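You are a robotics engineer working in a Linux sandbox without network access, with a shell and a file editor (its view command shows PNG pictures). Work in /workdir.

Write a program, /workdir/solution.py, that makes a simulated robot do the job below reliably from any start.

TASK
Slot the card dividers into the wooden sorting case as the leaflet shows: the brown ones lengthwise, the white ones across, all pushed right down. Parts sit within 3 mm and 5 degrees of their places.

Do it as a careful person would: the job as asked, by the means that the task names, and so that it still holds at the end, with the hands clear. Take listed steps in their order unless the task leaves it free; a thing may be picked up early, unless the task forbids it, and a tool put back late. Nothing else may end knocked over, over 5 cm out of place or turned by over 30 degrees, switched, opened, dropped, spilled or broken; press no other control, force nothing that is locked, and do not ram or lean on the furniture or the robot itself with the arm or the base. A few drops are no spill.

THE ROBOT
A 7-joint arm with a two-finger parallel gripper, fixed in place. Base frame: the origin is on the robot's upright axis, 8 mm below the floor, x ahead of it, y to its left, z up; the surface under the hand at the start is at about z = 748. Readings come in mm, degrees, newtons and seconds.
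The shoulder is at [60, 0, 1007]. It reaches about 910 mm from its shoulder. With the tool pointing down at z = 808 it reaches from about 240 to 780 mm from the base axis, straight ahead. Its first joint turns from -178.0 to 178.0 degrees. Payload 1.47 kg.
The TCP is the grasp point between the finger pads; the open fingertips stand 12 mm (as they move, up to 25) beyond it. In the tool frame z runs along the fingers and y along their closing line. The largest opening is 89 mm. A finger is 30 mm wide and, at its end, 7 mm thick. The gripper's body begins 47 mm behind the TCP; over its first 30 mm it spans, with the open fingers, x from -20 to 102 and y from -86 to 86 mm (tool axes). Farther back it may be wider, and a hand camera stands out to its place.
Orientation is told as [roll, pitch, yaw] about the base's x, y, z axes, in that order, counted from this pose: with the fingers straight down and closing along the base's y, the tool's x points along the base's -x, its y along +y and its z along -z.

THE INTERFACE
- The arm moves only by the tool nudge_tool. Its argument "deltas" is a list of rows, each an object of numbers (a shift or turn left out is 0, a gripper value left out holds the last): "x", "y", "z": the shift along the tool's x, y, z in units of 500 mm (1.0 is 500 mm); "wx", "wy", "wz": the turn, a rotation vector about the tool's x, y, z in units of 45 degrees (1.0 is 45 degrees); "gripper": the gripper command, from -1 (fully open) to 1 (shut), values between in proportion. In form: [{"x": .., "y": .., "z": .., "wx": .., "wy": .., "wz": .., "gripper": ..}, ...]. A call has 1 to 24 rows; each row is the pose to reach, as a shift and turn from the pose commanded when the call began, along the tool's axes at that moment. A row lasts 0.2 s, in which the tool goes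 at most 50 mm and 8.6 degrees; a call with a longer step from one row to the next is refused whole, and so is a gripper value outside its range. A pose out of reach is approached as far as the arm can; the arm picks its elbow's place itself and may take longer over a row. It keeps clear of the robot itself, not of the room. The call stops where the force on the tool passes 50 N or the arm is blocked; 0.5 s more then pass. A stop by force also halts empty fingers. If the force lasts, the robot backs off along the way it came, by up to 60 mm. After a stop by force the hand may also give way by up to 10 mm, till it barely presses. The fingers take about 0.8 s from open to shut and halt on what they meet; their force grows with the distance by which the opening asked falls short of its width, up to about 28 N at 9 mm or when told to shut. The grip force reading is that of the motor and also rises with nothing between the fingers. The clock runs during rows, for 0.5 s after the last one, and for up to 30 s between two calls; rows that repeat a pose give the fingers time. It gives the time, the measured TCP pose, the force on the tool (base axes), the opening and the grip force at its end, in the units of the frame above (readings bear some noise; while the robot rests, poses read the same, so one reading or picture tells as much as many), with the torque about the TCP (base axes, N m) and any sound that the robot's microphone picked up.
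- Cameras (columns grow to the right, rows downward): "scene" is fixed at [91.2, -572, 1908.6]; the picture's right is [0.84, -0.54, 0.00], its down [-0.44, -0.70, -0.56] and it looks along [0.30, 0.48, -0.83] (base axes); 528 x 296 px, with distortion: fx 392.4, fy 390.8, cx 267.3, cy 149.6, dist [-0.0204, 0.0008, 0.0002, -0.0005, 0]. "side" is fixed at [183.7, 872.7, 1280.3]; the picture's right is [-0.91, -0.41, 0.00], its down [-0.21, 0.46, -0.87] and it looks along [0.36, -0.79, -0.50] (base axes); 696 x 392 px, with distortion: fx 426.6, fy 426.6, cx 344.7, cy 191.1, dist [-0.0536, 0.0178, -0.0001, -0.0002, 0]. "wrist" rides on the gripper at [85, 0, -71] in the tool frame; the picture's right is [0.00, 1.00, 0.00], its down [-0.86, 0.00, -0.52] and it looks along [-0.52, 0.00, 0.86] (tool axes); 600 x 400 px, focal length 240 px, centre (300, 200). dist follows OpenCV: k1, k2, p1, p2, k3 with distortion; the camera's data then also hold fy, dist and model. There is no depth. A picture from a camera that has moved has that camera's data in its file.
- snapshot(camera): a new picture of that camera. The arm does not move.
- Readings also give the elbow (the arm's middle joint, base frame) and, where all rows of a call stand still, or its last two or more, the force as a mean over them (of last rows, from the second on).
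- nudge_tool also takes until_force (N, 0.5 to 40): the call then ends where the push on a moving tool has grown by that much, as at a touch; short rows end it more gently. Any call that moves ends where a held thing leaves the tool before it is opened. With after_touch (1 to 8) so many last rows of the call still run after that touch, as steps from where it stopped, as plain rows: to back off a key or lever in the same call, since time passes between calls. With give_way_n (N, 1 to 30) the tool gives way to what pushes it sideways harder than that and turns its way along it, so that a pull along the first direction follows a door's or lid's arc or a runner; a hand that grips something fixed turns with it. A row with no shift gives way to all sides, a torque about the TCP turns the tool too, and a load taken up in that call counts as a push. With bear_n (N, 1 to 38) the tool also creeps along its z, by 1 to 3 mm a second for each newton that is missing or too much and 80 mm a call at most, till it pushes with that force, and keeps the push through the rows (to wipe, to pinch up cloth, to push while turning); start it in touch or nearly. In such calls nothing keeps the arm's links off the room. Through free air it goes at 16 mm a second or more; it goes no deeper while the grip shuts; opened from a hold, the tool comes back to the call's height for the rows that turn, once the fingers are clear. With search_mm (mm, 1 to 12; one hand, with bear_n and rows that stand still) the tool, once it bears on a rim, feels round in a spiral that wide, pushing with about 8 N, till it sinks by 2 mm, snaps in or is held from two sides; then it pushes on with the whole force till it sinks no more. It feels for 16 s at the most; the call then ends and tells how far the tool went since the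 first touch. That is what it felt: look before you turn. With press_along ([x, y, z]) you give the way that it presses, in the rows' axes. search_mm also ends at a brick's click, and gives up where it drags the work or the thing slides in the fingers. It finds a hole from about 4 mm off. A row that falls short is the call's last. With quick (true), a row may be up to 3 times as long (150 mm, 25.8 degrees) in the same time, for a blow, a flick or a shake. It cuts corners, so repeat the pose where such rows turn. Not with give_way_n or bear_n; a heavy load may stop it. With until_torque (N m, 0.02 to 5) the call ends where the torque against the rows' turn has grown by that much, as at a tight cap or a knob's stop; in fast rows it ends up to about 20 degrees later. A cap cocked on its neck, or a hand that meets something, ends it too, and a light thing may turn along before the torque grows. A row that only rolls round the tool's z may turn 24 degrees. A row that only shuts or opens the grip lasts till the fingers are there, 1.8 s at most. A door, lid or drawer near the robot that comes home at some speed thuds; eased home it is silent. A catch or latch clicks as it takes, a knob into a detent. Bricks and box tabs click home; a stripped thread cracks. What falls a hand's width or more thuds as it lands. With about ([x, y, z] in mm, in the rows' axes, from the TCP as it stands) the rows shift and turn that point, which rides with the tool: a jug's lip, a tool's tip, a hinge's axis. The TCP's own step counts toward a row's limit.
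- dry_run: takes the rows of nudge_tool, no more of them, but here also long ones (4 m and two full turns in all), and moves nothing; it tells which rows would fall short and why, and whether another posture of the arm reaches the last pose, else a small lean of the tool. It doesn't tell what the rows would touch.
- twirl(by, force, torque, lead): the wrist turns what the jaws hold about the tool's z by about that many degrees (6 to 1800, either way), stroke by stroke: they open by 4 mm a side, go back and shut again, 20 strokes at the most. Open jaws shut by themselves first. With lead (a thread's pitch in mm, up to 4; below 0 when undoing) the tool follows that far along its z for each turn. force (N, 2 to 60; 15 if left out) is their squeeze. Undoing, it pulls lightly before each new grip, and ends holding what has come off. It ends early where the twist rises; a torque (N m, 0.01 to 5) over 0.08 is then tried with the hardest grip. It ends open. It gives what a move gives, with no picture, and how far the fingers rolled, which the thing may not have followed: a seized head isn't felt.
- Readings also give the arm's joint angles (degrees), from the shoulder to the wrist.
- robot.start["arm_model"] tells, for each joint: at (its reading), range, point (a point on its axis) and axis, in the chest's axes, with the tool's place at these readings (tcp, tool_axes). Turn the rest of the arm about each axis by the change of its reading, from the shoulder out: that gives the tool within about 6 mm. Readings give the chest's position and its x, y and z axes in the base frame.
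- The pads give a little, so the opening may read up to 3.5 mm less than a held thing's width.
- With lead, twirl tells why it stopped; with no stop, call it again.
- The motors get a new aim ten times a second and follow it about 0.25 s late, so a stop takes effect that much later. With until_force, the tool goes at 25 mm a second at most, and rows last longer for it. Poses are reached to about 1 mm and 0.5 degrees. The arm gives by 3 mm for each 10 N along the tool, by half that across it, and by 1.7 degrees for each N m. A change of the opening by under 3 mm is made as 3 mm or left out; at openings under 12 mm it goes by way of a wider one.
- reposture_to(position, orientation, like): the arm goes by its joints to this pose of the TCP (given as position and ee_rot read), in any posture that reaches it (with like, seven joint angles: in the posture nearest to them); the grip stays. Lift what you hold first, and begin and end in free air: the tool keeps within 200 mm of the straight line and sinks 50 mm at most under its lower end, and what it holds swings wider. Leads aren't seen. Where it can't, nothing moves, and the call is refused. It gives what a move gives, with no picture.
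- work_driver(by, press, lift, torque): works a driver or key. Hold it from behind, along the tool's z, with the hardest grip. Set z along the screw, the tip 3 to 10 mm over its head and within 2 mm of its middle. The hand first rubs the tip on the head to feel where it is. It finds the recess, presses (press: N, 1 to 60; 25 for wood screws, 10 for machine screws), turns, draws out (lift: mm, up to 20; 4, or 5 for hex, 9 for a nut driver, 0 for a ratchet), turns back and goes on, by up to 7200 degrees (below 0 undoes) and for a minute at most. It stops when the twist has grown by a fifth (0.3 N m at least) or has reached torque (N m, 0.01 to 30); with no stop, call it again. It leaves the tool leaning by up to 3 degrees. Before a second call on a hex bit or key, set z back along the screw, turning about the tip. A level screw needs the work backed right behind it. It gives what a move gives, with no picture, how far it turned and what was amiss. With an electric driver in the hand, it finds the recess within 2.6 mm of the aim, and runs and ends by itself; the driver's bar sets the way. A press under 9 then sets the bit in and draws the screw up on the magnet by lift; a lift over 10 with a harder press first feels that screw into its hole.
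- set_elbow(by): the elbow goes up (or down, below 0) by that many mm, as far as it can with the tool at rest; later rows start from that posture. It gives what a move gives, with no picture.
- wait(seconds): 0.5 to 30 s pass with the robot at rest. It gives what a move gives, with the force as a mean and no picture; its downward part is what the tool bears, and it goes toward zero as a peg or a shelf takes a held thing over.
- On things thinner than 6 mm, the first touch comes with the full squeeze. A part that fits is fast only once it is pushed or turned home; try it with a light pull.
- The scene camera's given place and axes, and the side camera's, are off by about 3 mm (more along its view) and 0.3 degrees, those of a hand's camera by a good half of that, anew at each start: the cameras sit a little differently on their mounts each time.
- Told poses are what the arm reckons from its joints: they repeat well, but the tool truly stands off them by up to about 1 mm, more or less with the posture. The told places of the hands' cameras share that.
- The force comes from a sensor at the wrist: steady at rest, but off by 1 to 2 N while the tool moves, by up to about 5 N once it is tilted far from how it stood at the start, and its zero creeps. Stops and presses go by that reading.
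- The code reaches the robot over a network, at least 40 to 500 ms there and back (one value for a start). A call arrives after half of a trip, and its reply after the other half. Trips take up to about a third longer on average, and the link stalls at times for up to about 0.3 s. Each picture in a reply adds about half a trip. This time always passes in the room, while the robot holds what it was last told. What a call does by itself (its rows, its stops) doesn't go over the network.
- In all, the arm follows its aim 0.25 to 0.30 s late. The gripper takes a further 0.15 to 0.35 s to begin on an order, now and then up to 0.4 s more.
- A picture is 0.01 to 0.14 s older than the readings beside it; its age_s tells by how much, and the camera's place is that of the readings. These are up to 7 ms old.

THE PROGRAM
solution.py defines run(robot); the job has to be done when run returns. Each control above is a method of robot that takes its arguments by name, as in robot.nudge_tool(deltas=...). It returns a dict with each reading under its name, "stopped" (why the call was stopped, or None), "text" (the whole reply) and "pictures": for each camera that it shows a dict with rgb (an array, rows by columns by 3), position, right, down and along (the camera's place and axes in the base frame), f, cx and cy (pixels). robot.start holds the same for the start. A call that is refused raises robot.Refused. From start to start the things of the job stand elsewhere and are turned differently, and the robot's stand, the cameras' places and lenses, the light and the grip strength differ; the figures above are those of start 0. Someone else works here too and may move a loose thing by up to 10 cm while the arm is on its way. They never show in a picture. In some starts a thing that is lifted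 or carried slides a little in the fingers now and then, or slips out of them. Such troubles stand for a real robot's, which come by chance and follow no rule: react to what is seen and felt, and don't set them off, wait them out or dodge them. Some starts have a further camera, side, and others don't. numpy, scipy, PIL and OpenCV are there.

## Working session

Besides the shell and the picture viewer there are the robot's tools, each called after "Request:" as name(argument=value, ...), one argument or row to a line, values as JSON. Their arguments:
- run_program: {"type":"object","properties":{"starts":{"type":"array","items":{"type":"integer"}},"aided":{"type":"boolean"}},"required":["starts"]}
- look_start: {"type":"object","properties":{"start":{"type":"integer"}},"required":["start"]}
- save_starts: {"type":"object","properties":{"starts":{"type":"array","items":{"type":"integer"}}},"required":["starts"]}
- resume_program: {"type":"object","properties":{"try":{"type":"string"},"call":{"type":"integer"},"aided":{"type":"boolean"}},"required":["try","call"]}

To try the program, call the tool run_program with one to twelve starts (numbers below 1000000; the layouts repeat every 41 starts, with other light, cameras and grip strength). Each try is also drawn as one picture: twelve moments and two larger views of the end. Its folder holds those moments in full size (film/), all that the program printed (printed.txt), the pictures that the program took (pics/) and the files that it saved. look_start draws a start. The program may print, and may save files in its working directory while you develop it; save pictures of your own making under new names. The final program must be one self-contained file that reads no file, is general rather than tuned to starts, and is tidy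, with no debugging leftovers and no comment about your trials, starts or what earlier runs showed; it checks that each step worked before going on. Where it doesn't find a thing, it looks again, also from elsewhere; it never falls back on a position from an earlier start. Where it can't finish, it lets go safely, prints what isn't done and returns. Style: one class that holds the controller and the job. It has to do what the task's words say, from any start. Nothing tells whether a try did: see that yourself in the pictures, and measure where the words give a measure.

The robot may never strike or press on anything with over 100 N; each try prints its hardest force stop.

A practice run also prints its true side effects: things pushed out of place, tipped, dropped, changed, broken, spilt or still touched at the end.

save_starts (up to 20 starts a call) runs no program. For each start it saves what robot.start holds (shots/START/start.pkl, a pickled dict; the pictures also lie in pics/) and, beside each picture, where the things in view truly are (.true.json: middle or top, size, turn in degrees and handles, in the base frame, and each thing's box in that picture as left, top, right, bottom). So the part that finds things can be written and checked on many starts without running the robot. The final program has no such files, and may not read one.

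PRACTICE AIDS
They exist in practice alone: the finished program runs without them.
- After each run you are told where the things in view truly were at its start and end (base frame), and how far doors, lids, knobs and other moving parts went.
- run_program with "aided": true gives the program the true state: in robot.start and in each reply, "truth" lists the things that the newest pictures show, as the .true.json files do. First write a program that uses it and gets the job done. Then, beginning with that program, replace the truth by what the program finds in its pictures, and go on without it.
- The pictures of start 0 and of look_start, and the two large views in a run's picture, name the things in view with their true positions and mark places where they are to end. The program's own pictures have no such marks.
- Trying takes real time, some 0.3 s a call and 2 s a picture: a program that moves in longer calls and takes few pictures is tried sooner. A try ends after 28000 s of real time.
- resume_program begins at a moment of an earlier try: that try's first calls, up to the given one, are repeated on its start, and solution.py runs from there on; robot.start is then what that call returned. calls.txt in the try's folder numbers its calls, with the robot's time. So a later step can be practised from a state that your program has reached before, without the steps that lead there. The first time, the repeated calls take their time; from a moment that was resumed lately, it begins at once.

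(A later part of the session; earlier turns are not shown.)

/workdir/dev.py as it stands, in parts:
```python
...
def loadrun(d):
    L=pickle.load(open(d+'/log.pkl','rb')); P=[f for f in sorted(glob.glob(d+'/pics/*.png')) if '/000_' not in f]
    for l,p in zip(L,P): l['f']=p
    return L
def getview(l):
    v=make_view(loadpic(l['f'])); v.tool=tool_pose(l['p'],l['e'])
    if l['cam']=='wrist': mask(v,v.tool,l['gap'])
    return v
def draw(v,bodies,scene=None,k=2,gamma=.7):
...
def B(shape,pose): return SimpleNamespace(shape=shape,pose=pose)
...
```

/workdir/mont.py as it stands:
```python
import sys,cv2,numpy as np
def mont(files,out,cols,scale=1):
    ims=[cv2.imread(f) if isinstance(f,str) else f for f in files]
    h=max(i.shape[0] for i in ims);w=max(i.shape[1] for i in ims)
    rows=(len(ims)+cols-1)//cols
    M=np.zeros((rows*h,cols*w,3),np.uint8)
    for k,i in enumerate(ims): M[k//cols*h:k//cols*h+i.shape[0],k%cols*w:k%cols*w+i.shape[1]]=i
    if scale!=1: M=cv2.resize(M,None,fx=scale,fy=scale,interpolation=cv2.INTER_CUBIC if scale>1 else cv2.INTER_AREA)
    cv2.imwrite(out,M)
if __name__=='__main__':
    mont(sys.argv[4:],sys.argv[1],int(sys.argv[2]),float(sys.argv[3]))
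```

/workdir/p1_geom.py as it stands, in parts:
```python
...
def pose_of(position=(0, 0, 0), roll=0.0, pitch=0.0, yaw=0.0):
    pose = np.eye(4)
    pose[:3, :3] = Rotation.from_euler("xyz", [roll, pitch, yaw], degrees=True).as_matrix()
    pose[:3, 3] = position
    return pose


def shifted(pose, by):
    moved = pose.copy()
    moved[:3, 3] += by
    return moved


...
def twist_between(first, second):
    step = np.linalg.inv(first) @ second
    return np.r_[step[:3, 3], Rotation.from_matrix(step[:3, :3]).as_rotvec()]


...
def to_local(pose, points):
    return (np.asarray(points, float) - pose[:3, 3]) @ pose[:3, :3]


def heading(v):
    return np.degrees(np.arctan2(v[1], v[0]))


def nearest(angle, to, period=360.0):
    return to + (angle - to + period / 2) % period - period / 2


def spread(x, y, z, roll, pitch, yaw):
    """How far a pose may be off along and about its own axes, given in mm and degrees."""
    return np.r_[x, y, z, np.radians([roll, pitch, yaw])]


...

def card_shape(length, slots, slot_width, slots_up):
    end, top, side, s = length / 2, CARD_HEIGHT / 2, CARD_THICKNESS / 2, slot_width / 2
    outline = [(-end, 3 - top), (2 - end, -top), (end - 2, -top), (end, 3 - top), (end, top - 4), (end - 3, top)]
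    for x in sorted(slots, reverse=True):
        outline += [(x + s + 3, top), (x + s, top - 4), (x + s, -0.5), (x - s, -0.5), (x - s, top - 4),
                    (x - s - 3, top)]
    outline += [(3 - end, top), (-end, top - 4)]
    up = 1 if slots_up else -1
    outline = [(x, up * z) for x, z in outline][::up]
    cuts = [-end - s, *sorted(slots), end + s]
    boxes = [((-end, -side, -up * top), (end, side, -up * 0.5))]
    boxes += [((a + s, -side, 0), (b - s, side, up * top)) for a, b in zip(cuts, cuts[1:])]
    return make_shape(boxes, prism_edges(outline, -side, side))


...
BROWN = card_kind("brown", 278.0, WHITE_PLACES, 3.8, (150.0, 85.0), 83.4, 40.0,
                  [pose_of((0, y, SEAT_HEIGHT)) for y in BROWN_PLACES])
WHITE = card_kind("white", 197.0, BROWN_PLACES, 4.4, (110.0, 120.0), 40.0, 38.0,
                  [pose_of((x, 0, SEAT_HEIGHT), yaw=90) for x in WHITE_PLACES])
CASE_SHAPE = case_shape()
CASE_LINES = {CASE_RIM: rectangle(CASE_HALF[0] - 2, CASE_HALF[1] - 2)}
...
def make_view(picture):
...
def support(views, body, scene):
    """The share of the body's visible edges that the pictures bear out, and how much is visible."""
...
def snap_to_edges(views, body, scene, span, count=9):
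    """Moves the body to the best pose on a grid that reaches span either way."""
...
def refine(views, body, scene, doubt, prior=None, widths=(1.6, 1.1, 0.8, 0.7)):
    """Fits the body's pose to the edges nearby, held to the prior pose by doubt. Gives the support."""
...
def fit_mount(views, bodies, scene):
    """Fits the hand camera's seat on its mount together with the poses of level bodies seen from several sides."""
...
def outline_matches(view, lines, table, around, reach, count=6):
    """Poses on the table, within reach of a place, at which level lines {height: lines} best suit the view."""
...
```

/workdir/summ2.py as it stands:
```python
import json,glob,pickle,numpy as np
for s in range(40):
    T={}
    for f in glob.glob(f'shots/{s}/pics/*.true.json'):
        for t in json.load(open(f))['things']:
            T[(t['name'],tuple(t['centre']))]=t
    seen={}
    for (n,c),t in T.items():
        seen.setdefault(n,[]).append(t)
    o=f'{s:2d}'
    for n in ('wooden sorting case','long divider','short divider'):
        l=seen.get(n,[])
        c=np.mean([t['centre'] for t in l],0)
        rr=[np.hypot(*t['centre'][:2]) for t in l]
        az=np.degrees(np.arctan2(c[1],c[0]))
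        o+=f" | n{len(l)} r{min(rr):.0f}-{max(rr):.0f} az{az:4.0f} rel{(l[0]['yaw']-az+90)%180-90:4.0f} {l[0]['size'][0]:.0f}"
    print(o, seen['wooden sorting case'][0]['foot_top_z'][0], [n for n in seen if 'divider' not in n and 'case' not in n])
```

View /workdir/m1.png

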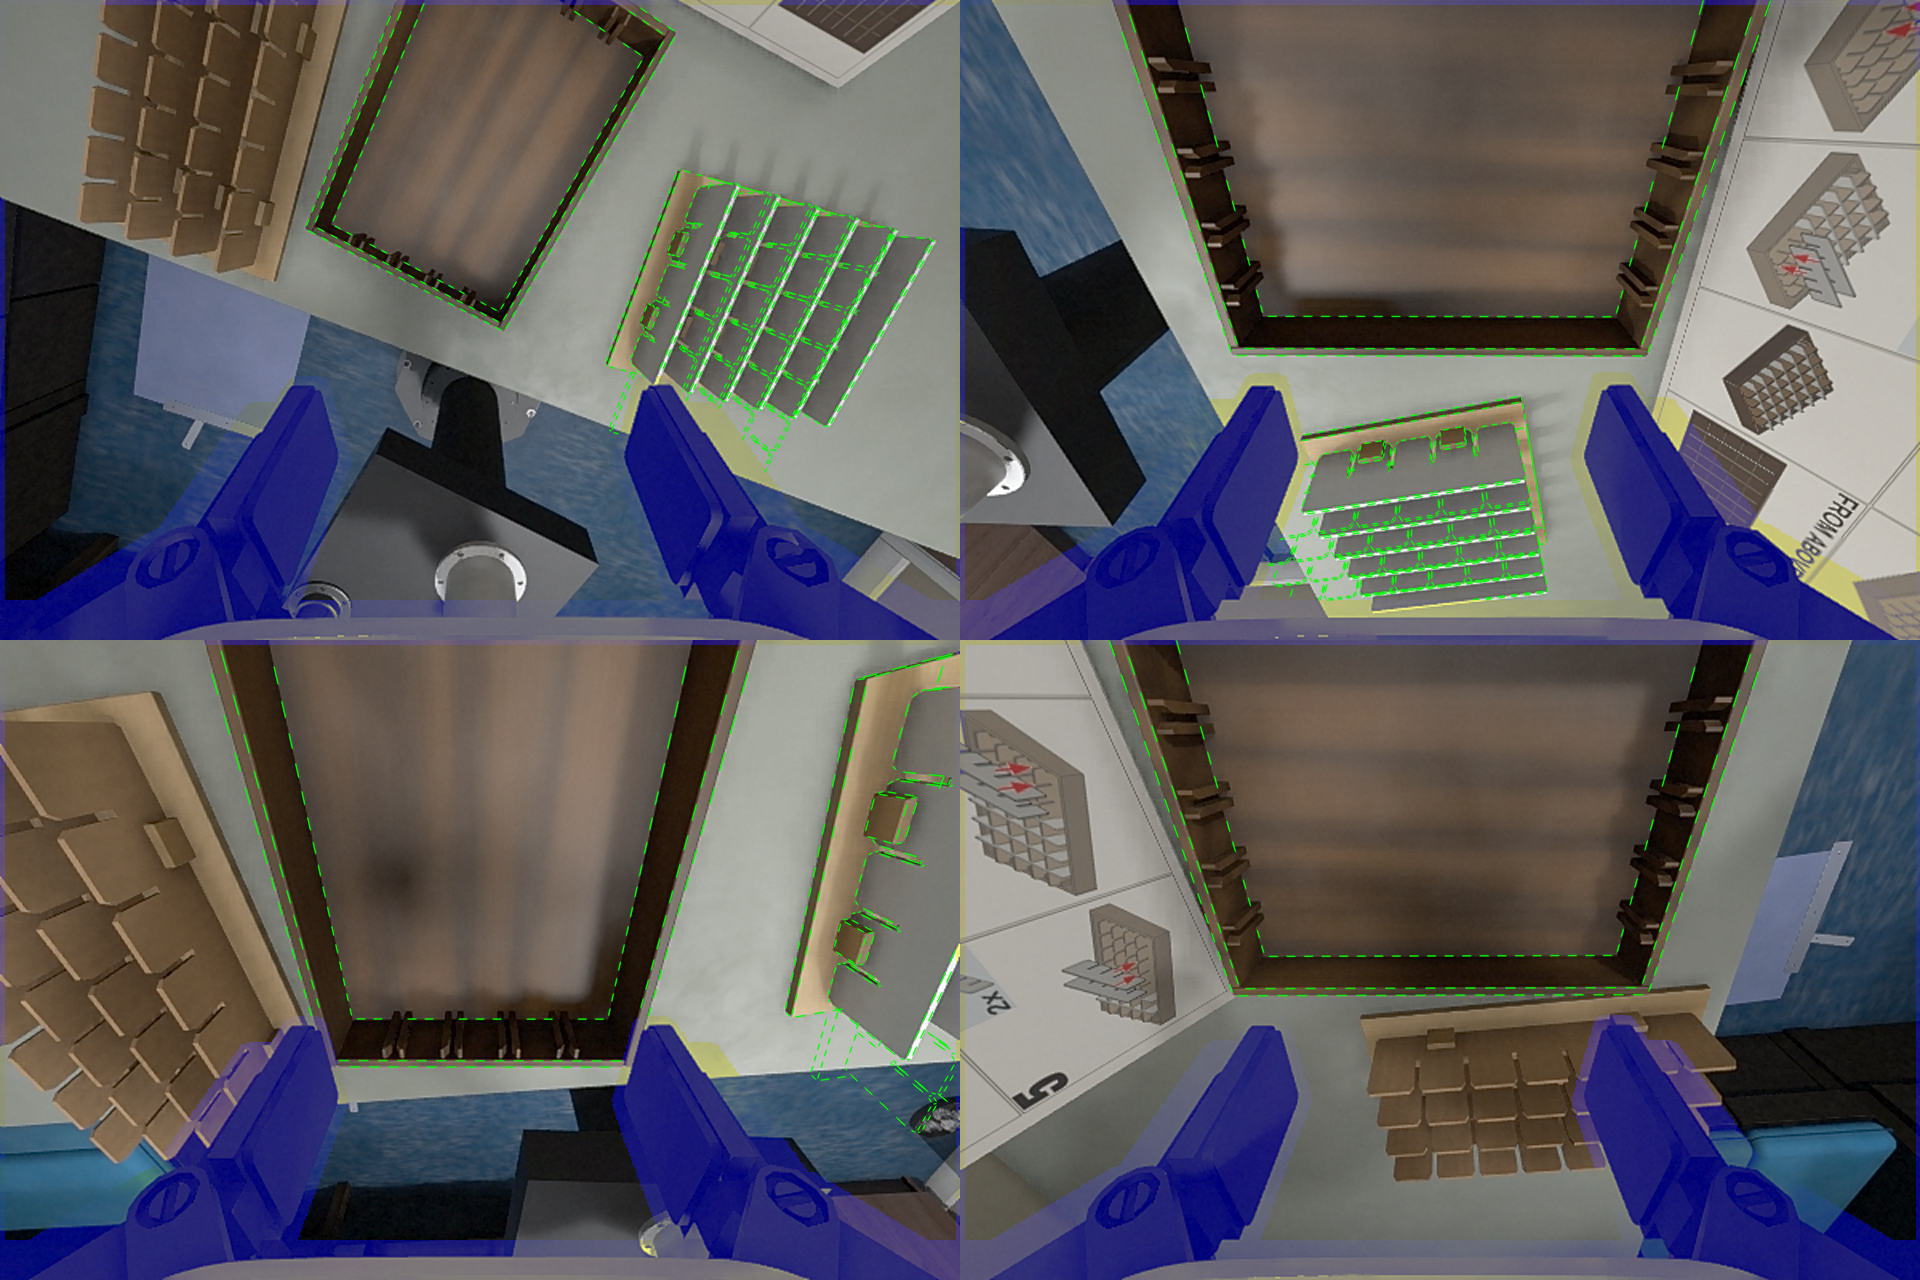

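```bash
cd /workdir && python3 mont.py m2.png 3 1.0 shots/0/pics/*scene.png shots/3/pics/*scene.png shots/7/pics/*scene.png shots/12/pics/*scene.png shots/20/pics/*scene.png shots/27/pics/*scene.png shots/31/pics/*scene.png shots/35/pics/*scene.png shots/38/pics/*scene.png && python3 summ2.py
```

```text
 0 | n1 r518-518 az  15 rel -20 294 | n4 r614-699 az  40 rel -45 278 | n6 r492-587 az -19 rel  30 197 748.0 []
 1 | n1 r560-560 az  51 rel -89 294 | n4 r593-660 az  79 rel -34 278 | n6 r570-656 az  20 rel  27 197 741.0 []
 2 | n1 r562-562 az  61 rel  65 294 | n4 r640-727 az  85 rel -47 278 | n6 r491-590 az  27 rel  32 197 744.0 []
 3 | n1 r657-657 az  24 rel  82 294 | n4 r725-816 az  46 rel -49 278 | n6 r610-663 az  -4 rel  17 197 743.0 []
 4 | n1 r608-608 az  28 rel -25 294 | n4 r639-717 az  50 rel -41 278 | n6 r525-593 az  -5 rel  22 197 740.0 []
 5 | n1 r648-648 az  44 rel  -2 294 | n4 r730-761 az  67 rel -16 278 | n6 r660-719 az  19 rel  18 197 740.0 []
 6 | n1 r501-501 az  29 rel  69 294 | n4 r597-698 az  54 rel -58 278 | n6 r467-536 az  -8 rel  22 197 736.0 []
 7 | n1 r631-631 az  65 rel   0 294 | n4 r695-787 az  88 rel -50 278 | n6 r663-733 az  38 rel  22 197 737.0 []
 8 | n1 r542-542 az  46 rel -26 294 | n4 r627-672 az  70 rel -22 278 | n6 r619-661 az  17 rel  13 197 738.0 []
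 9 | n1 r535-535 az  48 rel -89 294 | n4 r592-640 az  78 rel -24 278 | n6 r507-598 az  16 rel  28 197 732.0 []
10 | n1 r444-444 az  14 rel -21 294 | n4 r596-675 az  34 rel -41 278 | n6 r426-468 az -24 rel  13 197 748.0 []
11 | n1 r569-569 az  56 rel  66 294 | n4 r672-746 az  77 rel -38 278 | n6 r519-557 az  25 rel  12 197 732.0 []
12 | n1 r463-463 az   6 rel -89 294 | n4 r544-606 az  36 rel -31 278 | n6 r514-595 az -27 rel  25 197 743.0 []
13 | n1 r618-618 az  27 rel  -5 294 | n4 r723-769 az  49 rel -23 278 | n6 r585-638 az  -3 rel  16 197 746.0 []
14 | n1 r554-554 az  27 rel  -7 294 | n4 r680-788 az  49 rel -64 278 | n6 r535-551 az  -7 rel  -4 197 737.0 []
15 | n1 r586-586 az  35 rel   3 294 | n4 r623-670 az  55 rel -23 278 | n6 r668-711 az   6 rel  14 197 747.0 []
16 | n1 r618-618 az  52 rel -23 294 | n4 r685-775 az  72 rel -48 278 | n6 r546-585 az  24 rel  12 197 749.0 []
17 | n1 r549-549 az  24 rel  -4 294 | n4 r655-722 az  50 rel -34 278 | n6 r546-567 az  -6 rel   6 197 749.0 []
18 | n1 r663-663 az  56 rel  66 294 | n4 r713-780 az  77 rel -35 278 | n6 r655-673 az  28 rel   5 197 748.0 []
19 | n1 r474-474 az  58 rel  77 294 | n4 r590-676 az  85 rel -46 278 | n6 r528-583 az  23 rel  17 197 740.0 []
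20 | n1 r454-454 az  13 rel -37 294 | n4 r559-644 az  42 rel -44 278 | n6 r530-587 az -22 rel  18 197 746.0 []
21 | n1 r551-551 az  64 rel  88 294 | n4 r617-677 az  88 rel -30 278 | n6 r538-620 az  31 rel  26 197 737.0 []
22 | n1 r525-525 az  20 rel  -3 294 | n4 r594-661 az  48 rel -35 278 | n6 r503-608 az -11 rel  34 197 746.0 []
23 | n1 r453-453 az  20 rel -36 294 | n4 r554-644 az  46 rel -48 278 | n6 r462-568 az -18 rel  34 197 746.0 []
24 | n1 r509-509 az  23 rel -48 294 | n4 r635-712 az  45 rel -40 278 | n6 r469-508 az -15 rel  12 197 734.0 []
25 | n1 r476-476 az  45 rel  -8 294 | n4 r576-642 az  69 rel -34 278 | n6 r534-624 az   9 rel  28 197 742.0 []
26 | n1 r604-604 az  50 rel  80 294 | n4 r645-707 az  77 rel -32 278 | n6 r555-617 az  21 rel  20 197 738.0 []
27 | n1 r558-558 az  55 rel   0 294 | n4 r621-687 az  78 rel -33 278 | n6 r573-652 az  22 rel  25 197 737.0 []
28 | n1 r524-524 az  18 rel  82 294 | n4 r605-647 az  45 rel -21 278 | n6 r527-650 az -15 rel  41 197 747.0 []
29 | n1 r544-544 az  51 rel  85 294 | n4 r646-730 az  75 rel -44 278 | n6 r496-554 az  18 rel  18 197 742.0 []
30 | n1 r565-565 az  55 rel -89 294 | n4 r652-687 az  80 rel -17 278 | n6 r590-685 az  24 rel  30 197 747.0 []
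31 | n1 r623-623 az  34 rel -88 294 | n4 r675-711 az  61 rel -18 278 | n6 r685-756 az   9 rel  22 197 746.0 []
32 | n1 r610-610 az  62 rel -10 294 | n4 r686-732 az  84 rel -23 278 | n6 r673-745 az  34 rel  22 197 741.0 []
33 | n1 r598-598 az  49 rel  -6 294 | n4 r675-763 az  73 rel -47 278 | n6 r666-712 az  22 rel  14 197 746.0 []
34 | n1 r612-612 az  50 rel  16 294 | n4 r668-719 az  72 rel -25 278 | n6 r683-728 az  24 rel  13 197 739.0 []
35 | n1 r599-599 az  50 rel  -1 294 | n4 r693-770 az  70 rel -40 278 | n6 r572-665 az  18 rel  30 197 738.0 []
36 | n1 r596-596 az  48 rel  76 294 | n4 r683-733 az  71 rel -24 278 | n6 r620-671 az  19 rel  16 197 745.0 []
37 | n1 r577-577 az  58 rel  72 294 | n4 r649-751 az  83 rel -58 278 | n6 r503-552 az  27 rel  16 197 737.0 []
38 | n1 r589-589 az  40 rel  83 294 | n4 r674-726 az  63 rel -26 278 | n6 r639-735 az  14 rel  30 197 737.0 []
39 | n1 r630-630 az  25 rel -22 294 | n4 r698-750 az  46 rel -26 278 | n6 r597-627 az  -8 rel  -9 197 735.0 []
```

View /workdir/m2.png

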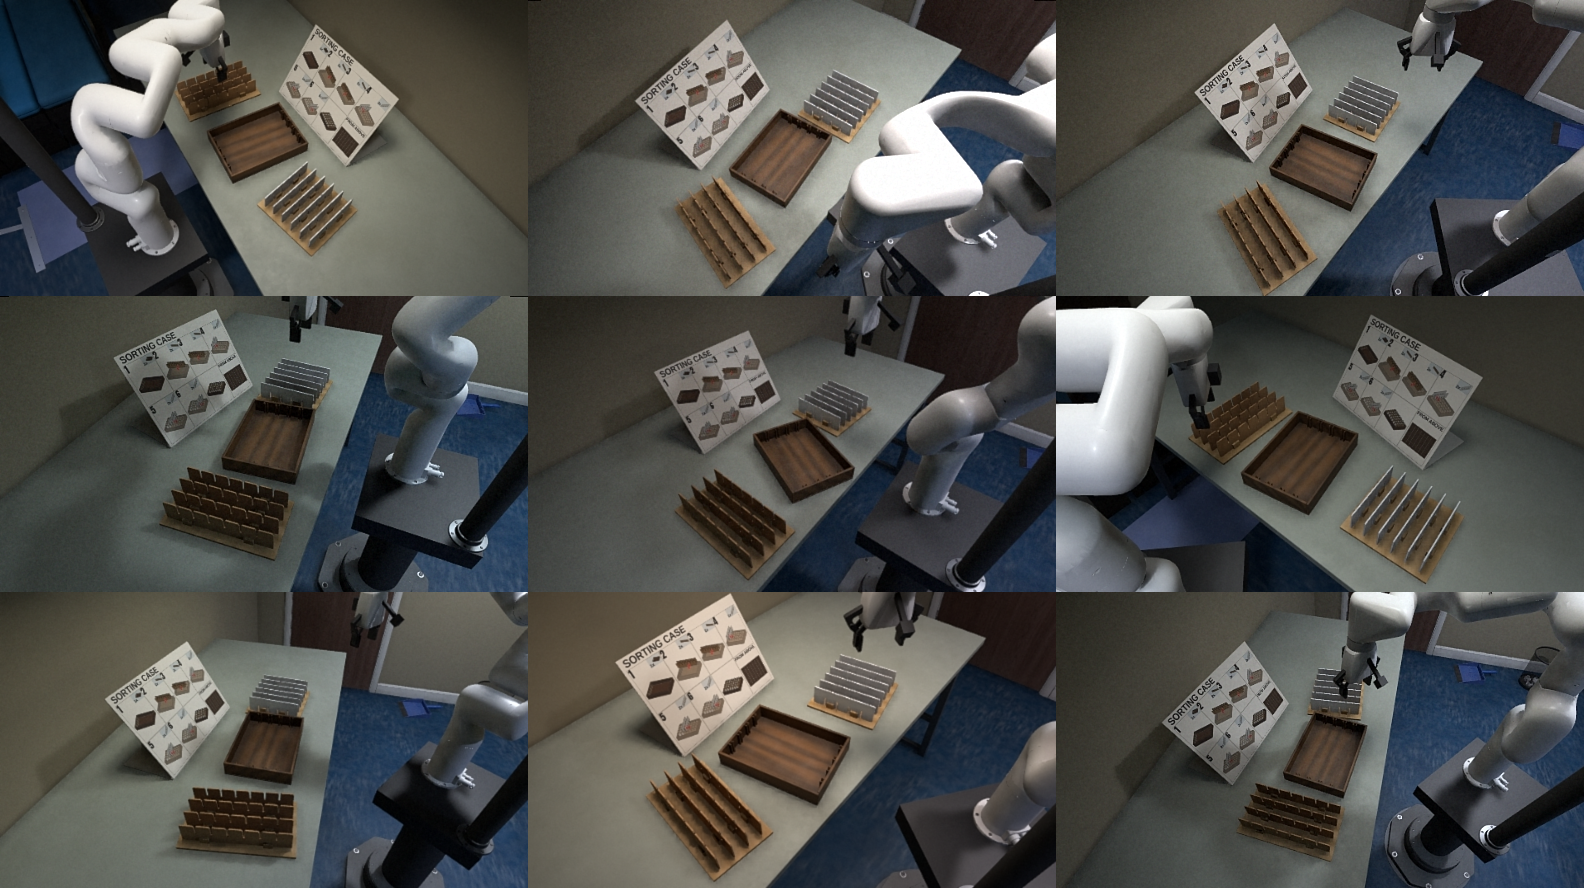

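```bash
cd /workdir && cat > t4.py <<'EOF'
from dev import *
import sys
def truth(s):
    T={}
    for f in glob.glob(f'shots/{s}/pics/*.true.json'):
        for t in json.load(open(f))['things']: T[(t['name'],tuple(t['centre']))]=t
    o={}
    for n in ('wooden sorting case','long divider','short divider'):
        l=[t for (m,c),t in T.items() if m==n]; o[n]=(np.mean([t['centre'] for t in l],0),l[0]['yaw'])
    return list(o.values()), [t for (m,c),t in T.items() if 'case' in m][0]['foot_top_z'][0]
if __name__=='__main__':
  for s in range(40):
    S=pickle.load(open(f'shots/{s}/start.pkl','rb')); v=make_view(S['pictures']['scene']); T,tz=truth(s); t0=time.time()
    o=f'{s} '
    eye,al=v.pose[:3,3],v.pose[:3,2]; mid=eye+al*(742-eye[2])/al[2]
    for (c,y),lines in zip(T,(CASE_LINES,BROWN.rack_lines,WHITE.rack_lines)):
        M=outline_matches(v,lines,742,mid,600,12)
        k=[i for i,P in enumerate(M) if np.linalg.norm(P[:2,3]-c[:2])<20 and abs(nearest(heading(P[:3,0]),y,180)-y)<5]
        o+=f' | {k[:1]} {np.linalg.norm(mid[:2]-c[:2]):.0f}'
    print(o,round(time.time()-t0,1),S['position'],S['ee_rot'],list(S['pictures']))
EOF
python3 t4.py
```

```text
0  | [0] 34 | [] 325 | [0] 273 1.0 [448.0, 291.2, 1020.1] [0.0, 0.0, 0.0] ['scene', 'wrist', 'side']
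1  | [0] 128 | [0] 385 | [0] 269 0.9 [276.7, 306.3, 1060.8] [0.0, 0.0, 0.0] ['scene', 'wrist', 'side']
2  | [0] 56 | [7] 298 | [0] 322 1.0 [-27.0, 468.0, 1035.4] [0.0, -0.1, 0.0] ['scene', 'wrist', 'side']
3  | [0] 59 | [0] 357 | [0] 246 1.0 [205.2, 421.7, 1079.4] [0.0, 0.0, 0.0] ['scene', 'wrist', 'side']
4  | [0] 69 | [] 308 | [0] 265 0.9 [423.1, 326.0, 1070.0] [0.0, 0.0, 0.0] ['scene', 'wrist', 'side']
5  | [] 56 | [3] 235 | [0] 344 0.9 [172.9, 404.8, 1092.2] [0.1, 0.0, 0.1] ['scene', 'wrist', 'side']
6  | [0] 73 | [0] 359 | [0] 249 1.0 [426.5, -179.5, 1050.7] [0.0, 0.0, 0.0] ['scene', 'wrist', 'side']
7  | [0] 72 | [0] 352 | [0] 251 1.0 [426.5, 291.8, 1053.9] [0.0, 0.1, -0.1] ['scene', 'wrist', 'side']
8  | [0] 138 | [0] 382 | [0] 204 1.0 [449.0, 286.9, 995.3] [0.0, 0.0, 0.0] ['scene', 'wrist', 'side']
9  | [0] 47 | [0] 310 | [1] 293 1.0 [401.4, 230.1, 1083.9] [0.1, 0.2, -0.2] ['scene', 'wrist', 'side']
10  | [0] 89 | [1] 309 | [1] 250 1.0 [440.7, -140.6, 1018.6] [0.0, 0.0, 0.0] ['scene', 'wrist', 'side']
11  | [0] 20 | [] 284 | [0] 284 1.1 [328.1, 358.1, 1054.9] [0.0, 0.1, -0.1] ['scene', 'wrist', 'side']
12  | [0] 13 | [0] 278 | [0] 310 1.0 [446.2, -124.3, 1039.6] [-0.1, 0.0, 0.1] ['scene', 'wrist', 'side']
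13  | [0] 69 | [0] 320 | [0] 299 1.0 [524.8, -97.6, 994.7] [0.1, 0.0, 0.0] ['scene', 'wrist', 'side']
14  | [0] 10 | [] 291 | [0] 328 1.0 [272.3, 428.7, 997.7] [0.0, 0.0, 0.0] ['scene', 'wrist', 'side']
15  | [0] 92 | [0] 297 | [0] 263 1.0 [429.5, -30.9, 1087.0] [-0.1, 0.0, 0.1] ['scene', 'wrist', 'side']
16  | [0] 96 | [0] 362 | [] 188 0.9 [383.5, 140.5, 1084.8] [-0.1, 0.1, -0.2] ['scene', 'wrist', 'side']
17  | [0] 58 | [] 284 | [0] 319 1.0 [301.5, 389.3, 1008.4] [0.0, 0.0, 0.0] ['scene', 'wrist', 'side']
18  | [0] 47 | [] 228 | [0] 351 1.0 [290.7, 388.7, 1086.7] [-0.2, 0.1, 0.0] ['scene', 'wrist', 'side']
19  | [0] 92 | [0] 372 | [0] 239 1.0 [302.9, 409.7, 1079.6] [0.0, 0.0, 0.0] ['scene', 'wrist', 'side']
20  | [0] 82 | [0] 359 | [0] 256 1.0 [382.7, -83.4, 1097.4] [0.0, 0.0, 0.1] ['scene', 'wrist', 'side']
21  | [0] 110 | [0] 373 | [0] 216 0.9 [441.8, 114.0, 1021.4] [-0.1, 0.0, 0.0] ['scene', 'wrist', 'side']
22  | [0] 21 | [0] 314 | [0] 265 0.9 [466.9, 54.2, 1073.0] [0.2, 0.0, -0.2] ['scene', 'wrist', 'side']
23  | [0] 57 | [0] 316 | [0] 280 0.9 [364.4, 142.9, 1073.5] [0.0, 0.0, 0.0] ['scene', 'wrist', 'side']
24  | [0] 67 | [0] 349 | [0] 255 1.0 [489.9, -212.7, 984.5] [0.0, 0.0, 0.0] ['scene', 'wrist', 'side']
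25  | [0] 110 | [] 263 | [0] 349 0.9 [197.7, 402.4, 1095.7] [0.0, 0.0, 0.0] ['scene', 'wrist', 'side']
26  | [0] 22 | [0] 319 | [0] 276 0.9 [196.8, 340.6, 1042.0] [-0.1, -0.2, 0.1] ['scene', 'wrist', 'side']
27  | [0] 83 | [9] 284 | [0] 329 1.0 [97.0, 433.4, 985.9] [0.1, 0.0, 0.0] ['scene', 'wrist', 'side']
28  | [0] 17 | [] 274 | [0] 330 0.9 [382.2, 267.1, 1077.5] [0.0, -0.1, 0.1] ['scene', 'wrist', 'side']
29  | [0] 62 | [0] 350 | [0] 244 0.9 [402.9, 136.4, 1000.2] [0.4, 0.0, 0.0] ['scene', 'wrist', 'side']
30  | [0] 25 | [] 311 | [0] 297 0.9 [251.4, 394.6, 1054.4] [0.0, 0.0, 0.0] ['scene', 'wrist', 'side']
31  | [0] 53 | [0] 365 | [] 248 0.9 [444.2, -4.7, 1068.4] [0.0, 0.0, 0.4] ['scene', 'wrist', 'side']
32  | [0] 62 | [6] 272 | [0] 329 0.9 [63.5, 431.7, 995.8] [0.0, 0.0, 0.0] ['scene', 'wrist', 'side']
33  | [0] 122 | [] 266 | [0] 354 0.9 [112.6, 360.9, 993.6] [0.1, 0.0, -0.2] ['scene', 'wrist', 'side']
34  | [0] 93 | [1] 318 | [0] 263 1.0 [176.4, 315.9, 986.6] [-0.1, 0.0, -0.1] ['scene', 'wrist', 'side']
35  | [0] 57 | [0] 322 | [0] 279 1.0 [380.6, 242.5, 1080.1] [0.0, -0.1, 0.0] ['scene', 'wrist', 'side']
36  | [0] 13 | [11] 272 | [0] 322 1.0 [133.5, 357.7, 1033.8] [0.0, 0.0, 0.0] ['scene', 'wrist', 'side']
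37  | [0] 71 | [] 232 | [0] 363 0.9 [265.6, 395.8, 1061.8] [0.0, 0.0, 0.1] ['scene', 'wrist', 'side']
38  | [0] 64 | [0] 324 | [] 248 0.9 [463.2, 265.2, 996.6] [0.0, 0.0, 0.0] ['scene', 'wrist', 'side']
39  | [] 53 | [] 308 | [0] 304 0.9 [352.9, 138.9, 1002.4] [-0.1, 0.0, 0.0] ['scene', 'wrist', 'side']
```

```bash
cd /workdir && cat > t5.py <<'EOF'
from dev import *
for s in range(0,40,4):
    S=pickle.load(open(f'shots/{s}/start.pkl','rb'))
    if s==0: print(list(S), S['arm_model'])
    T={}
    for f in glob.glob(f'shots/{s}/pics/*.true.json'):
        for t in json.load(open(f))['things']: T[(t['name'],tuple(t['centre']))]=t
    o=''
    for n in ('long divider','short divider'):
        l=[t for (m,c),t in T.items() if m==n]; P=pose_of(np.mean([t['centre'] for t in l],0),yaw=l[0]['yaw'])
        L=to_local(P,[t['centre'] for t in l]); L=L[np.argsort(L[:,1])]
        o+=f' {L[:,0].round(1)} {np.diff(L[:,1]).round(1)}'
    print(s,S['chest position'],o)
EOF
python3 t5.py
```

```text
['stopped', 'text', 'time_s', 'position', 'ee_rot', 'force', 'wrist_torque', 'finger_gap', 'grasp_force', 'joint angles', 'elbow', 'chest position', 'chest axes', 'pictures', 'arm_model'] {'at': [33.73, 1.35, 3.24, 106.62, -0.13, 72.04, -142.98], 'range': [[-175.0, 175.0], [-116.0, 118.0], [-175.0, 175.0], [-3.0, 181.0], [-175.0, 175.0], [-95.0, 178.0], [-175.0, 175.0]], 'point': [[60.0, 0.0, 0.0], [60.0, 0.0, 0.0], [65.8, 3.8, 292.9], [107.7, 35.4, 291.7], [387.0, 245.8, 259.7], [387.0, 245.8, 259.7], [447.8, 291.5, 162.7]], 'axis': [[0.0, 0.0, 1.0], [-0.5553, 0.8316, 0.0], [0.0196, 0.0131, 0.9997], [-0.6015, 0.7989, 0.0013], [0.7597, 0.5725, -0.3085], [-0.602, 0.7985, -0.0008], [0.0003, -0.0007, -1.0]], 'slides': [False, False, False, False, False, False, False], 'tcp': [447.8, 291.4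, 12.9], 'tool_axes': [[-1.0, 0.0001, -0.0003], [0.0001, 1.0, -0.0007], [0.0003, -0.0007, -1.0]]}
0 [0.0, 0.1, 1007.0]  [ 0.5 -0.  -0.5  0.1] [40.1 40.1 39.2] [ 0.9  0.1  0.5 -0.3 -0.1 -0.9] [37.8 38.6 37.8 37.7 37.8]
4 [-0.2, -0.0, 1007.1]  [ 0.4 -0.4 -0.1  0.1] [39.6 40.4 39.5] [-1.  -0.7  0.2  0.5  0.5  0.5] [38.6 37.4 38.6 37.6 37.6]
8 [0.2, 0.1, 1007.2]  [ 0.4  0.4 -0.4 -0.4] [40.4 39.7 40.4] [-0.5 -0.5 -0.5  0.5  0.5  0.5] [38.1 38.1 37.6 38.1 38.1]
12 [-0.0, -0.1, 1007.0]  [ 0.1 -0.5 -0.   0.5] [39.2 40.1 40.1] [ 0.8  0.5  0.2 -0.2 -0.5 -0.8] [38. 38. 38. 38. 38.]
16 [0.2, -0.0, 1007.0]  [-0.4 -0.   0.   0.4] [40.3 39.4 40.3] [ 0.1  0.6  0.2  0.  -0.4 -0.5] [38.  38.6 37.2 38.6 37.2]
20 [-0.0, -0.2, 1007.1]  [-0.7 -0.1  0.6  0.2] [40. 40. 40.] [ 0.1 -0.6 -0.1  0.2  0.5 -0.1] [38.  37.1 38.1 38.1 38. ]
24 [-0.0, 0.2, 1006.9]  [-0.5  0.   0.5 -0.1] [40.1 40.1 39.2] [-0. -0. -0.  0.  0.  0.] [38.1 38.1 38.1 38.1 38.1]
28 [0.1, 0.2, 1006.8]  [ 0.4 -0.4 -0.   0. ] [39.8 40.3 39.4] [ 0.   0.6  0.2 -0.2 -0.6 -0. ] [37.6 38.  38.  38.  37.6]
32 [0.1, -0.1, 1006.9]  [-0.4  0.2  0.3 -0.1] [40.3 38.9 39.8] [ 0.1  0.1 -0.4  0.5  0.1 -0.4] [37.4 38.3 38.  38.3 38.3]
36 [0.0, -0.0, 1006.9]  [-0.7  0.  -0.   0.7] [40.3 39.6 40.3] [-0.6 -0.8  0.3  0.1  0.6  0.4] [38.  38.3 38.  37.4 38. ]
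```

```bash
cd /workdir && python3 - <<'EOF'
import re
s=open('p1_geom.py').read()
s=s.replace('''def card_shape(length''','''def joined(parts):
    """One shape out of (shape, pose) parts that stand square to each other."""
    def gather(field, move):
        return np.concatenate([move(pose, getattr(shape, field)) for shape, pose in parts])

    def turn(pose, vectors):
        return vectors @ pose[:3, :3].T

    return SimpleNamespace(boxes=np.sort(gather("boxes", to_base), axis=1), middle=gather("middle", to_base),
                           half=gather("half", turn), first=gather("first", turn), second=gather("second", turn),
                           radius=np.concatenate([shape.radius for shape, _ in parts]))


def card_shape(length''')
open('p1_geom.py','w').write(s)
EOF
cat > t3.py <<'EOF'
from dev import *
import sys
out={}
for d in sorted(glob.glob('runs/00[67]_*')):
    L=loadrun(d); t0=time.time()
    V=[getview(l) for l in L[:4]]
    T=[t for t in L[1]['truth'] if 'case' in t['name']][0]
    res=[]
    for P in outline_matches(V[0],CASE_LINES,742,V[0].pose[:3,3],450,3):
        b=B(CASE_SHAPE,P); snap_to_edges(V[:1],b,[],spread(6,6,14,0,0,2),7); q=refine(V[:1],b,[],spread(20,20,15,.01,.01,5)); res.append((q,b))
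    case=max(res,key=lambda r:r[0])[1]
    snap_to_edges(V,case,[],spread(5,5,12,0,0,1),9)
    M=fit_mount(V,[case],[]); tz=case.pose[2,3]
    bodies=[case];o=''
    for K,n in ((BROWN,'long'),(WHITE,'short')):
        r2=[]; sh=joined([(K.rack_shape,np.eye(4))]+[(K.shape,x) for x in K.berths])
        c=np.mean(list({tuple(t['centre']) for l in L[:4] for t in l['truth'] if n in t['name']}),0)
        C=[]
        for v in V:
          for P in outline_matches(v,K.rack_lines,tz,case.pose[:3,3],450,5):
            if np.linalg.norm(P[:3,3]-case.pose[:3,3])<190: continue
            b=B(sh,P); snap_to_edges([v],b,[],spread(8,8,0,0,0,3),11); q=refine([v],b,[],spread(20,20,.3,.01,.01,5),widths=(1.5,1))
            q,tot=support(V,b,[case]); r2.append((q,tot,np.linalg.norm(b.pose[:2,3]-c[:2]),b))
        r2.sort(key=lambda r:-r[0])
        o+='\n    '+n+' good '+str(np.array([r[:2] for r in r2 if r[2]<5][:2]).ravel())+' bad '+str(np.array([r[:3] for r in r2 if r[2]>=5][:2]).ravel())
        bodies.append(r2[0][3])
    M2=fit_mount(V,bodies,bodies)
    f=np.r_[1,1,1,57.3,57.3,57.3]
    print(d[9:],'err',case.pose[:3,3]-T['centre']+Z*25,'dz',np.array([b.pose[2,3]-tz for b in bodies]),twist_between(np.eye(4),M2)*f,round(time.time()-t0,1),o)
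    out[d]=(M2,[b.pose for b in bodies])
pickle.dump(out,open('cal.pkl','wb'))
EOF
python3 t3.py
```

```text
start1 err [-0.06 -0.08 -1.79] dz [ 0.09  0.01 -0.13] [ 0.33 -0.03 -1.46 -0.23  0.01  0.03] 4.9 
    long good [   0.78 1003.23    0.63  996.52] bad [   0.66  570.1   120.94    0.66 1072.35   39.45]
    short good [  0.8  761.79   0.79 760.87] bad [  0.57 761.07  37.94   0.57 656.25  37.81]
start2 err [ 0.83 -0.35 -0.92] dz [-0.16 -0.54 -0.22] [-1.9  -0.88 -0.99 -0.1  -0.17  0.02] 4.7 
    long good [  0.82 914.74   0.81 916.29] bad [  0.5  562.42 117.08   0.48 879.35 581.51]
    short good [  0.88 768.18   0.87 767.25] bad [  0.64 676.56  38.96   0.62 834.35  36.72]
start3 err [ 0.23 -0.01 -1.91] dz [0.54 0.66 0.6 ] [-1.61  0.06  0.13 -0.14  0.12  0.16] 4.8 
    long good [  0.73 726.17] bad [   0.59  831.98   41.03    0.37 1064.96  565.69]
    short good [  0.81 792.17   0.8  791.46] bad [  0.65 750.15  38.43   0.61 750.11  38.31]
start7 err [ 0.57 -0.7   0.73] dz [ 0.8   0.73 -1.99] [-0.43  1.79 -0.04  0.02 -0.21  0.07] 4.3 
    long good [  0.78 609.45] bad [  0.64 741.04  39.56   0.44 877.86 567.2 ]
    short good [  0.77 795.05   0.74 792.74] bad [  0.62 675.53  37.94   0.56 872.27  37.84]
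start10 err [ 0.43  0.4  -0.31] dz [-0.   -0.58 -0.34] [ 0.32  0.62 -1.3   0.09  0.01  0.05] 4.6 
    long good [  0.85 967.58   0.82 968.68] bad [   0.72  817.14   40.12    0.67 1103.91   39.76]
    short good [  0.89 636.34   0.89 636.26] bad [  0.62 672.62  38.12   0.62 673.55  37.63]
start11 err [ 0.12 -0.07 -0.86] dz [ 0.14 -0.44 -0.29] [ 1.55  2.18  1.24 -0.01 -0.07  0.02] 4.7 
    long good [  0.74 841.67] bad [  0.65 571.11  79.93   0.39 995.07 532.98]
    short good [  0.84 773.82   0.84 765.11] bad [  0.71 690.84  38.     0.71 690.52  38.26]
start12 err [ 1.06 -0.56  0.33] dz [ 0.05  0.08 -0.25] [-0.95  1.28  0.34 -0.29 -0.09 -0.07] 4.8 
    long good [  0.77 962.07] bad [  0.66 998.14  39.6    0.43 954.34 551.4 ]
    short good [  0.82 724.13   0.8  724.73] bad [  0.67 668.29  38.73   0.67 667.27  38.15]
start13 err [-0.41  0.41 -1.31] dz [-0.44 -0.72 -1.02] [ 0.48 -0.27  0.28 -0.08 -0.03 -0.12] 5.1 
    long good [  0.86 760.08] bad [  0.76 608.05  39.48   0.56 909.76  36.06]
    short good [  0.91 777.3    0.88 781.41] bad [  0.66 683.09  37.4    0.62 839.73  38.33]
start14 err [ 0.03 -0.72  0.36] dz [-0.26 -0.88 -0.53] [0.91 0.94 0.47 0.07 0.12 0.06] 4.7 
    long good [  0.83 620.17] bad [  0.51 807.93  76.83   0.44 963.68 576.11]
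    short good [  0.83 767.1    0.83 766.99] bad [  0.59 682.51  39.16   0.57 849.79  36.82]
start15 err [0.18 0.91 0.78] dz [ 0.31 -0.21  0.18] [-0.38  0.74  0.08  0.19 -0.08  0.08] 4.8 
    long good [   0.82 1063.98    0.82 1060.73] bad [   0.7  1201.35   39.98    0.53  907.44  530.81]
    short good [  0.82 821.41   0.82 811.5 ] bad [  0.61 904.65  38.33   0.59 908.21  38.9 ]
start4 err [-0.07  0.34  1.99] dz [1.22 0.85 0.59] [-0.25  1.63 -0.49  0.09  0.    0.12] 4.6 
    long good [   0.78 1057.18    0.74 1060.27] bad [  0.49 913.97 541.19   0.46 909.85 542.1 ]
    short good [  0.86 756.94   0.82 752.18] bad [  0.65 646.54  37.38   0.63 644.14  37.47]
start5 err [0.2  1.7  0.74] dz [ 0.06 -0.31 -0.16] [ 0.01  0.79  0.91 -0.04 -0.03 -0.09] 5.1 
    long good [  0.7  797.69] bad [  0.61 635.26  41.46   0.55 925.32  38.95]
    short good [  0.75 845.23   0.7  846.91] bad [  0.53 868.93  38.86   0.5  812.45  76.9 ]
start6 err [0.41 0.31 0.44] dz [-0.32 -0.58 -0.79] [-0.32  2.25  2.36  0.   -0.15 -0.11] 4.7 
    long good [   0.86 1048.88    0.86 1049.31] bad [   0.77  940.86   39.83    0.7  1093.41   41.  ]
    short good [  0.91 671.07   0.89 671.14] bad [  0.69 642.64  38.12   0.69 642.9   38.51]
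start7 err [ 0.32 -1.73 -0.05] dz [ 0.65 -0.25 -0.65] [-1.2   2.99  0.72  0.1  -0.03  0.16] 4.6 
    long good [  0.81 609.41] bad [  0.65 737.24  40.12   0.46 898.38 568.72]
    short good [  0.8  795.61   0.77 801.85] bad [  0.58 680.67  38.05   0.55 566.12  76.66]
start8 err [ 0.02 -0.3  -0.13] dz [ 0.25 -0.19  0.05] [ 1.03  1.62  0.72  0.11 -0.14  0.02] 4.8 
    long good [   0.83 1005.55    0.83 1006.77] bad [   0.63 1108.65   81.31    0.54  879.52   82.47]
    short good [  0.87 652.13   0.85 652.87] bad [  0.68 565.62  38.15   0.65 695.77  38.  ]
start9 err [-0.22 -0.08  1.32] dz [0.14 0.61 0.26] [ 1.38  1.04  0.66 -0.05 -0.1   0.32] 4.7 
    long good [   0.8  1002.95    0.64 1014.6 ] bad [  0.7  697.75  81.01   0.58 868.33  38.  ]
    short good [  0.86 735.94   0.85 728.14] bad [  0.73 686.96  38.56   0.71 687.23  38.64]
```

```bash
cd /workdir && cat > t6.py <<'EOF'
from dev import *
cal=pickle.load(open('cal.pkl','rb')); rng=np.random.default_rng(0)
R={'pre':[], 'over':[]}
for d in sorted(cal)[:12]:
    if d.endswith(('t5','t7')): continue
    L=loadrun(d); M,(Pc,Pb,Pw)=cal[d]
    left={0:list(BROWN.berths),1:list(WHITE.berths)}; seated=[]; n=0; P=[Pb,Pw]; seats=[(K.shape,s) for K in (BROWN,WHITE) for s in K.seats]
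    T=[t for t in L[1]['truth'] if 'case' in t['name']][0]
    if abs(nearest(heading(Pc[:3,0]),T['yaw'])-T['yaw'])>90: Pc=Pc@pose_of(yaw=180)
    o={'pre':[], 'over':[]}
    for l in L[4:]:
        k=int(n>=4); K=(BROWN,WHITE)[k]
        if l['tag']=='after': n+=1
        if l['tag'] not in R: continue
        v=getview(l); v.pose=v.told@M
        if l['tag']=='pre':
            sh=joined([(K.rack_shape,np.eye(4))]+[(K.shape,x) for x in left[k]]); P0=P[k]; sc=[]
            i=np.argmin([abs(to_local(P0@x,l['p'])[1]) for x in left[k]]); left[k].pop(i)
        else:
            sh=joined([(CASE_SHAPE,np.eye(4))]+seats[:n]); P0=Pc; sc=[B(K.shape,shifted(Pc@seats[n][1],Z*72))]
        def fit(P):
            b=B(sh,P); snap_to_edges([v],b,sc,spread(4,4,0,0,0,1.5),7); return refine([v],b,sc,spread(5,5,.3,.01,.01,2)),b
        q,b=fit(P0); dd=twist_between(P0,b.pose)
        bad=[]
        for _ in range(3):
            a=rng.uniform(0,6.3); r=rng.uniform(15,100); bad.append(fit(P0@pose_of((r*np.cos(a),r*np.sin(a),0)))[0])
        R[l['tag']].append([n,q,max(bad),dd[0],dd[1],dd[5]*57.3]); o[l['tag']].append(q)
    print(d,np.array(o['pre']),np.array(o['over']))
for t in R:
    A=np.array(R[t])
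    for n in range(10):
        a=A[A[:,0]==n]; print(t,n,'true',np.percentile(a[:,1],[0,50]),'bad',np.percentile(a[:,2],[50,100]),'d',a[:,3:].std(0),np.abs(a[:,3:]).max(0))
EOF
time python3 t6.py
```

```text
runs/006_start1 [0.72 0.69 0.64 0.6  0.76 0.76 0.74 0.73 0.73 0.75] [0.78 0.76 0.78 0.81 0.76 0.76 0.73 0.73 0.71 0.71]
runs/006_start2 [0.76 0.74 0.72 0.69 0.82 0.82 0.79 0.79 0.76 0.78] [0.84 0.81 0.82 0.81 0.78 0.82 0.78 0.78 0.79 0.78]
runs/006_start3 [0.74 0.72 0.68 0.64 0.78 0.79 0.78 0.75 0.75 0.77] [0.77 0.81 0.82 0.8  0.74 0.74 0.77 0.76 0.73 0.73]
runs/007_start10 [0.79 0.77 0.74 0.64 0.84 0.82 0.81 0.81 0.79 0.78] [0.84 0.82 0.83 0.81 0.8  0.81 0.8  0.8  0.82 0.79]
runs/007_start11 [0.75 0.74 0.68 0.62 0.81 0.81 0.78 0.79 0.77 0.77] [0.82 0.81 0.82 0.84 0.76 0.77 0.76 0.76 0.78 0.76]
runs/007_start12 [0.73 0.71 0.65 0.58 0.79 0.79 0.78 0.76 0.77 0.75] [0.8  0.78 0.75 0.71 0.74 0.79 0.79 0.79 0.79 0.78]
runs/007_start13 [0.8  0.81 0.75 0.72 0.87 0.86 0.84 0.84 0.8  0.81] [0.84 0.85 0.86 0.85 0.81 0.86 0.78 0.8  0.83 0.82]
runs/007_start14 [0.76 0.75 0.69 0.61 0.78 0.78 0.78 0.76 0.75 0.77] [0.8  0.81 0.84 0.81 0.79 0.79 0.78 0.75 0.76 0.71]
runs/007_start15 [0.78 0.77 0.71 0.68 0.82 0.83 0.81 0.81 0.78 0.78] [0.83 0.83 0.82 0.8  0.8  0.81 0.81 0.82 0.82 0.76]
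runs/007_start4 [0.79 0.76 0.68 0.68 0.84 0.83 0.83 0.81 0.79 0.79] [0.82 0.78 0.8  0.8  0.76 0.79 0.78 0.79 0.79 0.79]
pre 0 true [0.72 0.76] bad [0.38 0.74] d [0.4  0.31 0.05] [0.67 0.68 0.1 ]
pre 1 true [0.69 0.74] bad [0.37 0.67] d [0.57 0.5  0.16] [1.01 1.1  0.32]
pre 2 true [0.64 0.69] bad [0.27 0.38] d [0.48 0.46 0.23] [1.   1.04 0.38]
pre 3 true [0.58 0.64] bad [0.26 0.51] d [2.01 0.56 0.26] [4.21 1.03 0.48]
pre 4 true [0.76 0.81] bad [0.49 0.66] d [0.36 0.32 0.04] [0.61 0.54 0.07]
pre 5 true [0.76 0.81] bad [0.38 0.53] d [0.42 0.45 0.06] [0.78 0.94 0.1 ]
pre 6 true [0.74 0.79] bad [0.35 0.66] d [0.49 0.48 0.08] [0.89 1.04 0.12]
pre 7 true [0.73 0.79] bad [0.29 0.56] d [0.41 0.48 0.11] [0.82 0.98 0.19]
pre 8 true [0.73 0.77] bad [0.28 0.37] d [0.5  0.56 0.16] [0.94 1.23 0.37]
pre 9 true [0.75 0.78] bad [0.25 0.63] d [0.57 0.56 0.15] [1.18 1.05 0.27]
over 0 true [0.77 0.82] bad [0.29 0.75] d [0.36 0.26 0.07] [0.61 0.48 0.16]
over 1 true [0.76 0.81] bad [0.31 0.63] d [0.69 0.38 0.12] [1.36 0.91 0.23]
over 2 true [0.75 0.82] bad [0.37 0.66] d [0.95 0.45 0.13] [1.63 0.72 0.33]
over 3 true [0.71 0.81] bad [0.32 0.55] d [0.98 0.49 0.16] [1.89 0.93 0.41]
over 4 true [0.74 0.77] bad [0.33 0.61] d [1.13 0.34 0.16] [2.9  0.72 0.42]
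over 5 true [0.74 0.79] bad [0.33 0.67] d [1.1  0.46 0.16] [2.33 0.8  0.3 ]
over 6 true [0.73 0.78] bad [0.29 0.4 ] d [1.13 0.47 0.16] [2.54 0.87 0.38]
over 7 true [0.73 0.79] bad [0.41 0.51] d [1.45 0.53 0.18] [3.05 1.07 0.42]
over 8 true [0.71 0.79] bad [0.38 0.58] d [1.11 0.63 0.18] [2.4  1.36 0.49]
over 9 true [0.71 0.77] bad [0.36 0.64] d [1.12 0.66 0.18] [2.74 1.34 0.44]
real	0m51.002s
user	1m38.975s
sys	0m0.697s
```

```bash
cd /workdir && cat > t7.py <<'EOF'
from dev import *
cal=pickle.load(open('cal.pkl','rb')); ims=[]
for d in ('runs/007_start12',):
    L=loadrun(d); M,(Pc,Pb,Pw)=cal[d]
    for K,P,i in ((BROWN,Pb,3),(WHITE,Pw,9)):
        l=[l for l in L if l['tag']=='pre'][i]; v=getview(l); v.pose=v.told@M
        x=min(K.berths,key=lambda x:abs(to_local(P@x,l['p'])[1]))
        b=B(joined([(K.rack_shape,np.eye(4)),(K.shape,x)]),P)
        ims.append(draw(v,[b],k=3)[:900,400:1400])
mont(ims,'m1.png',2)
EOF
python3 t7.py
```

```text
(no output)
```

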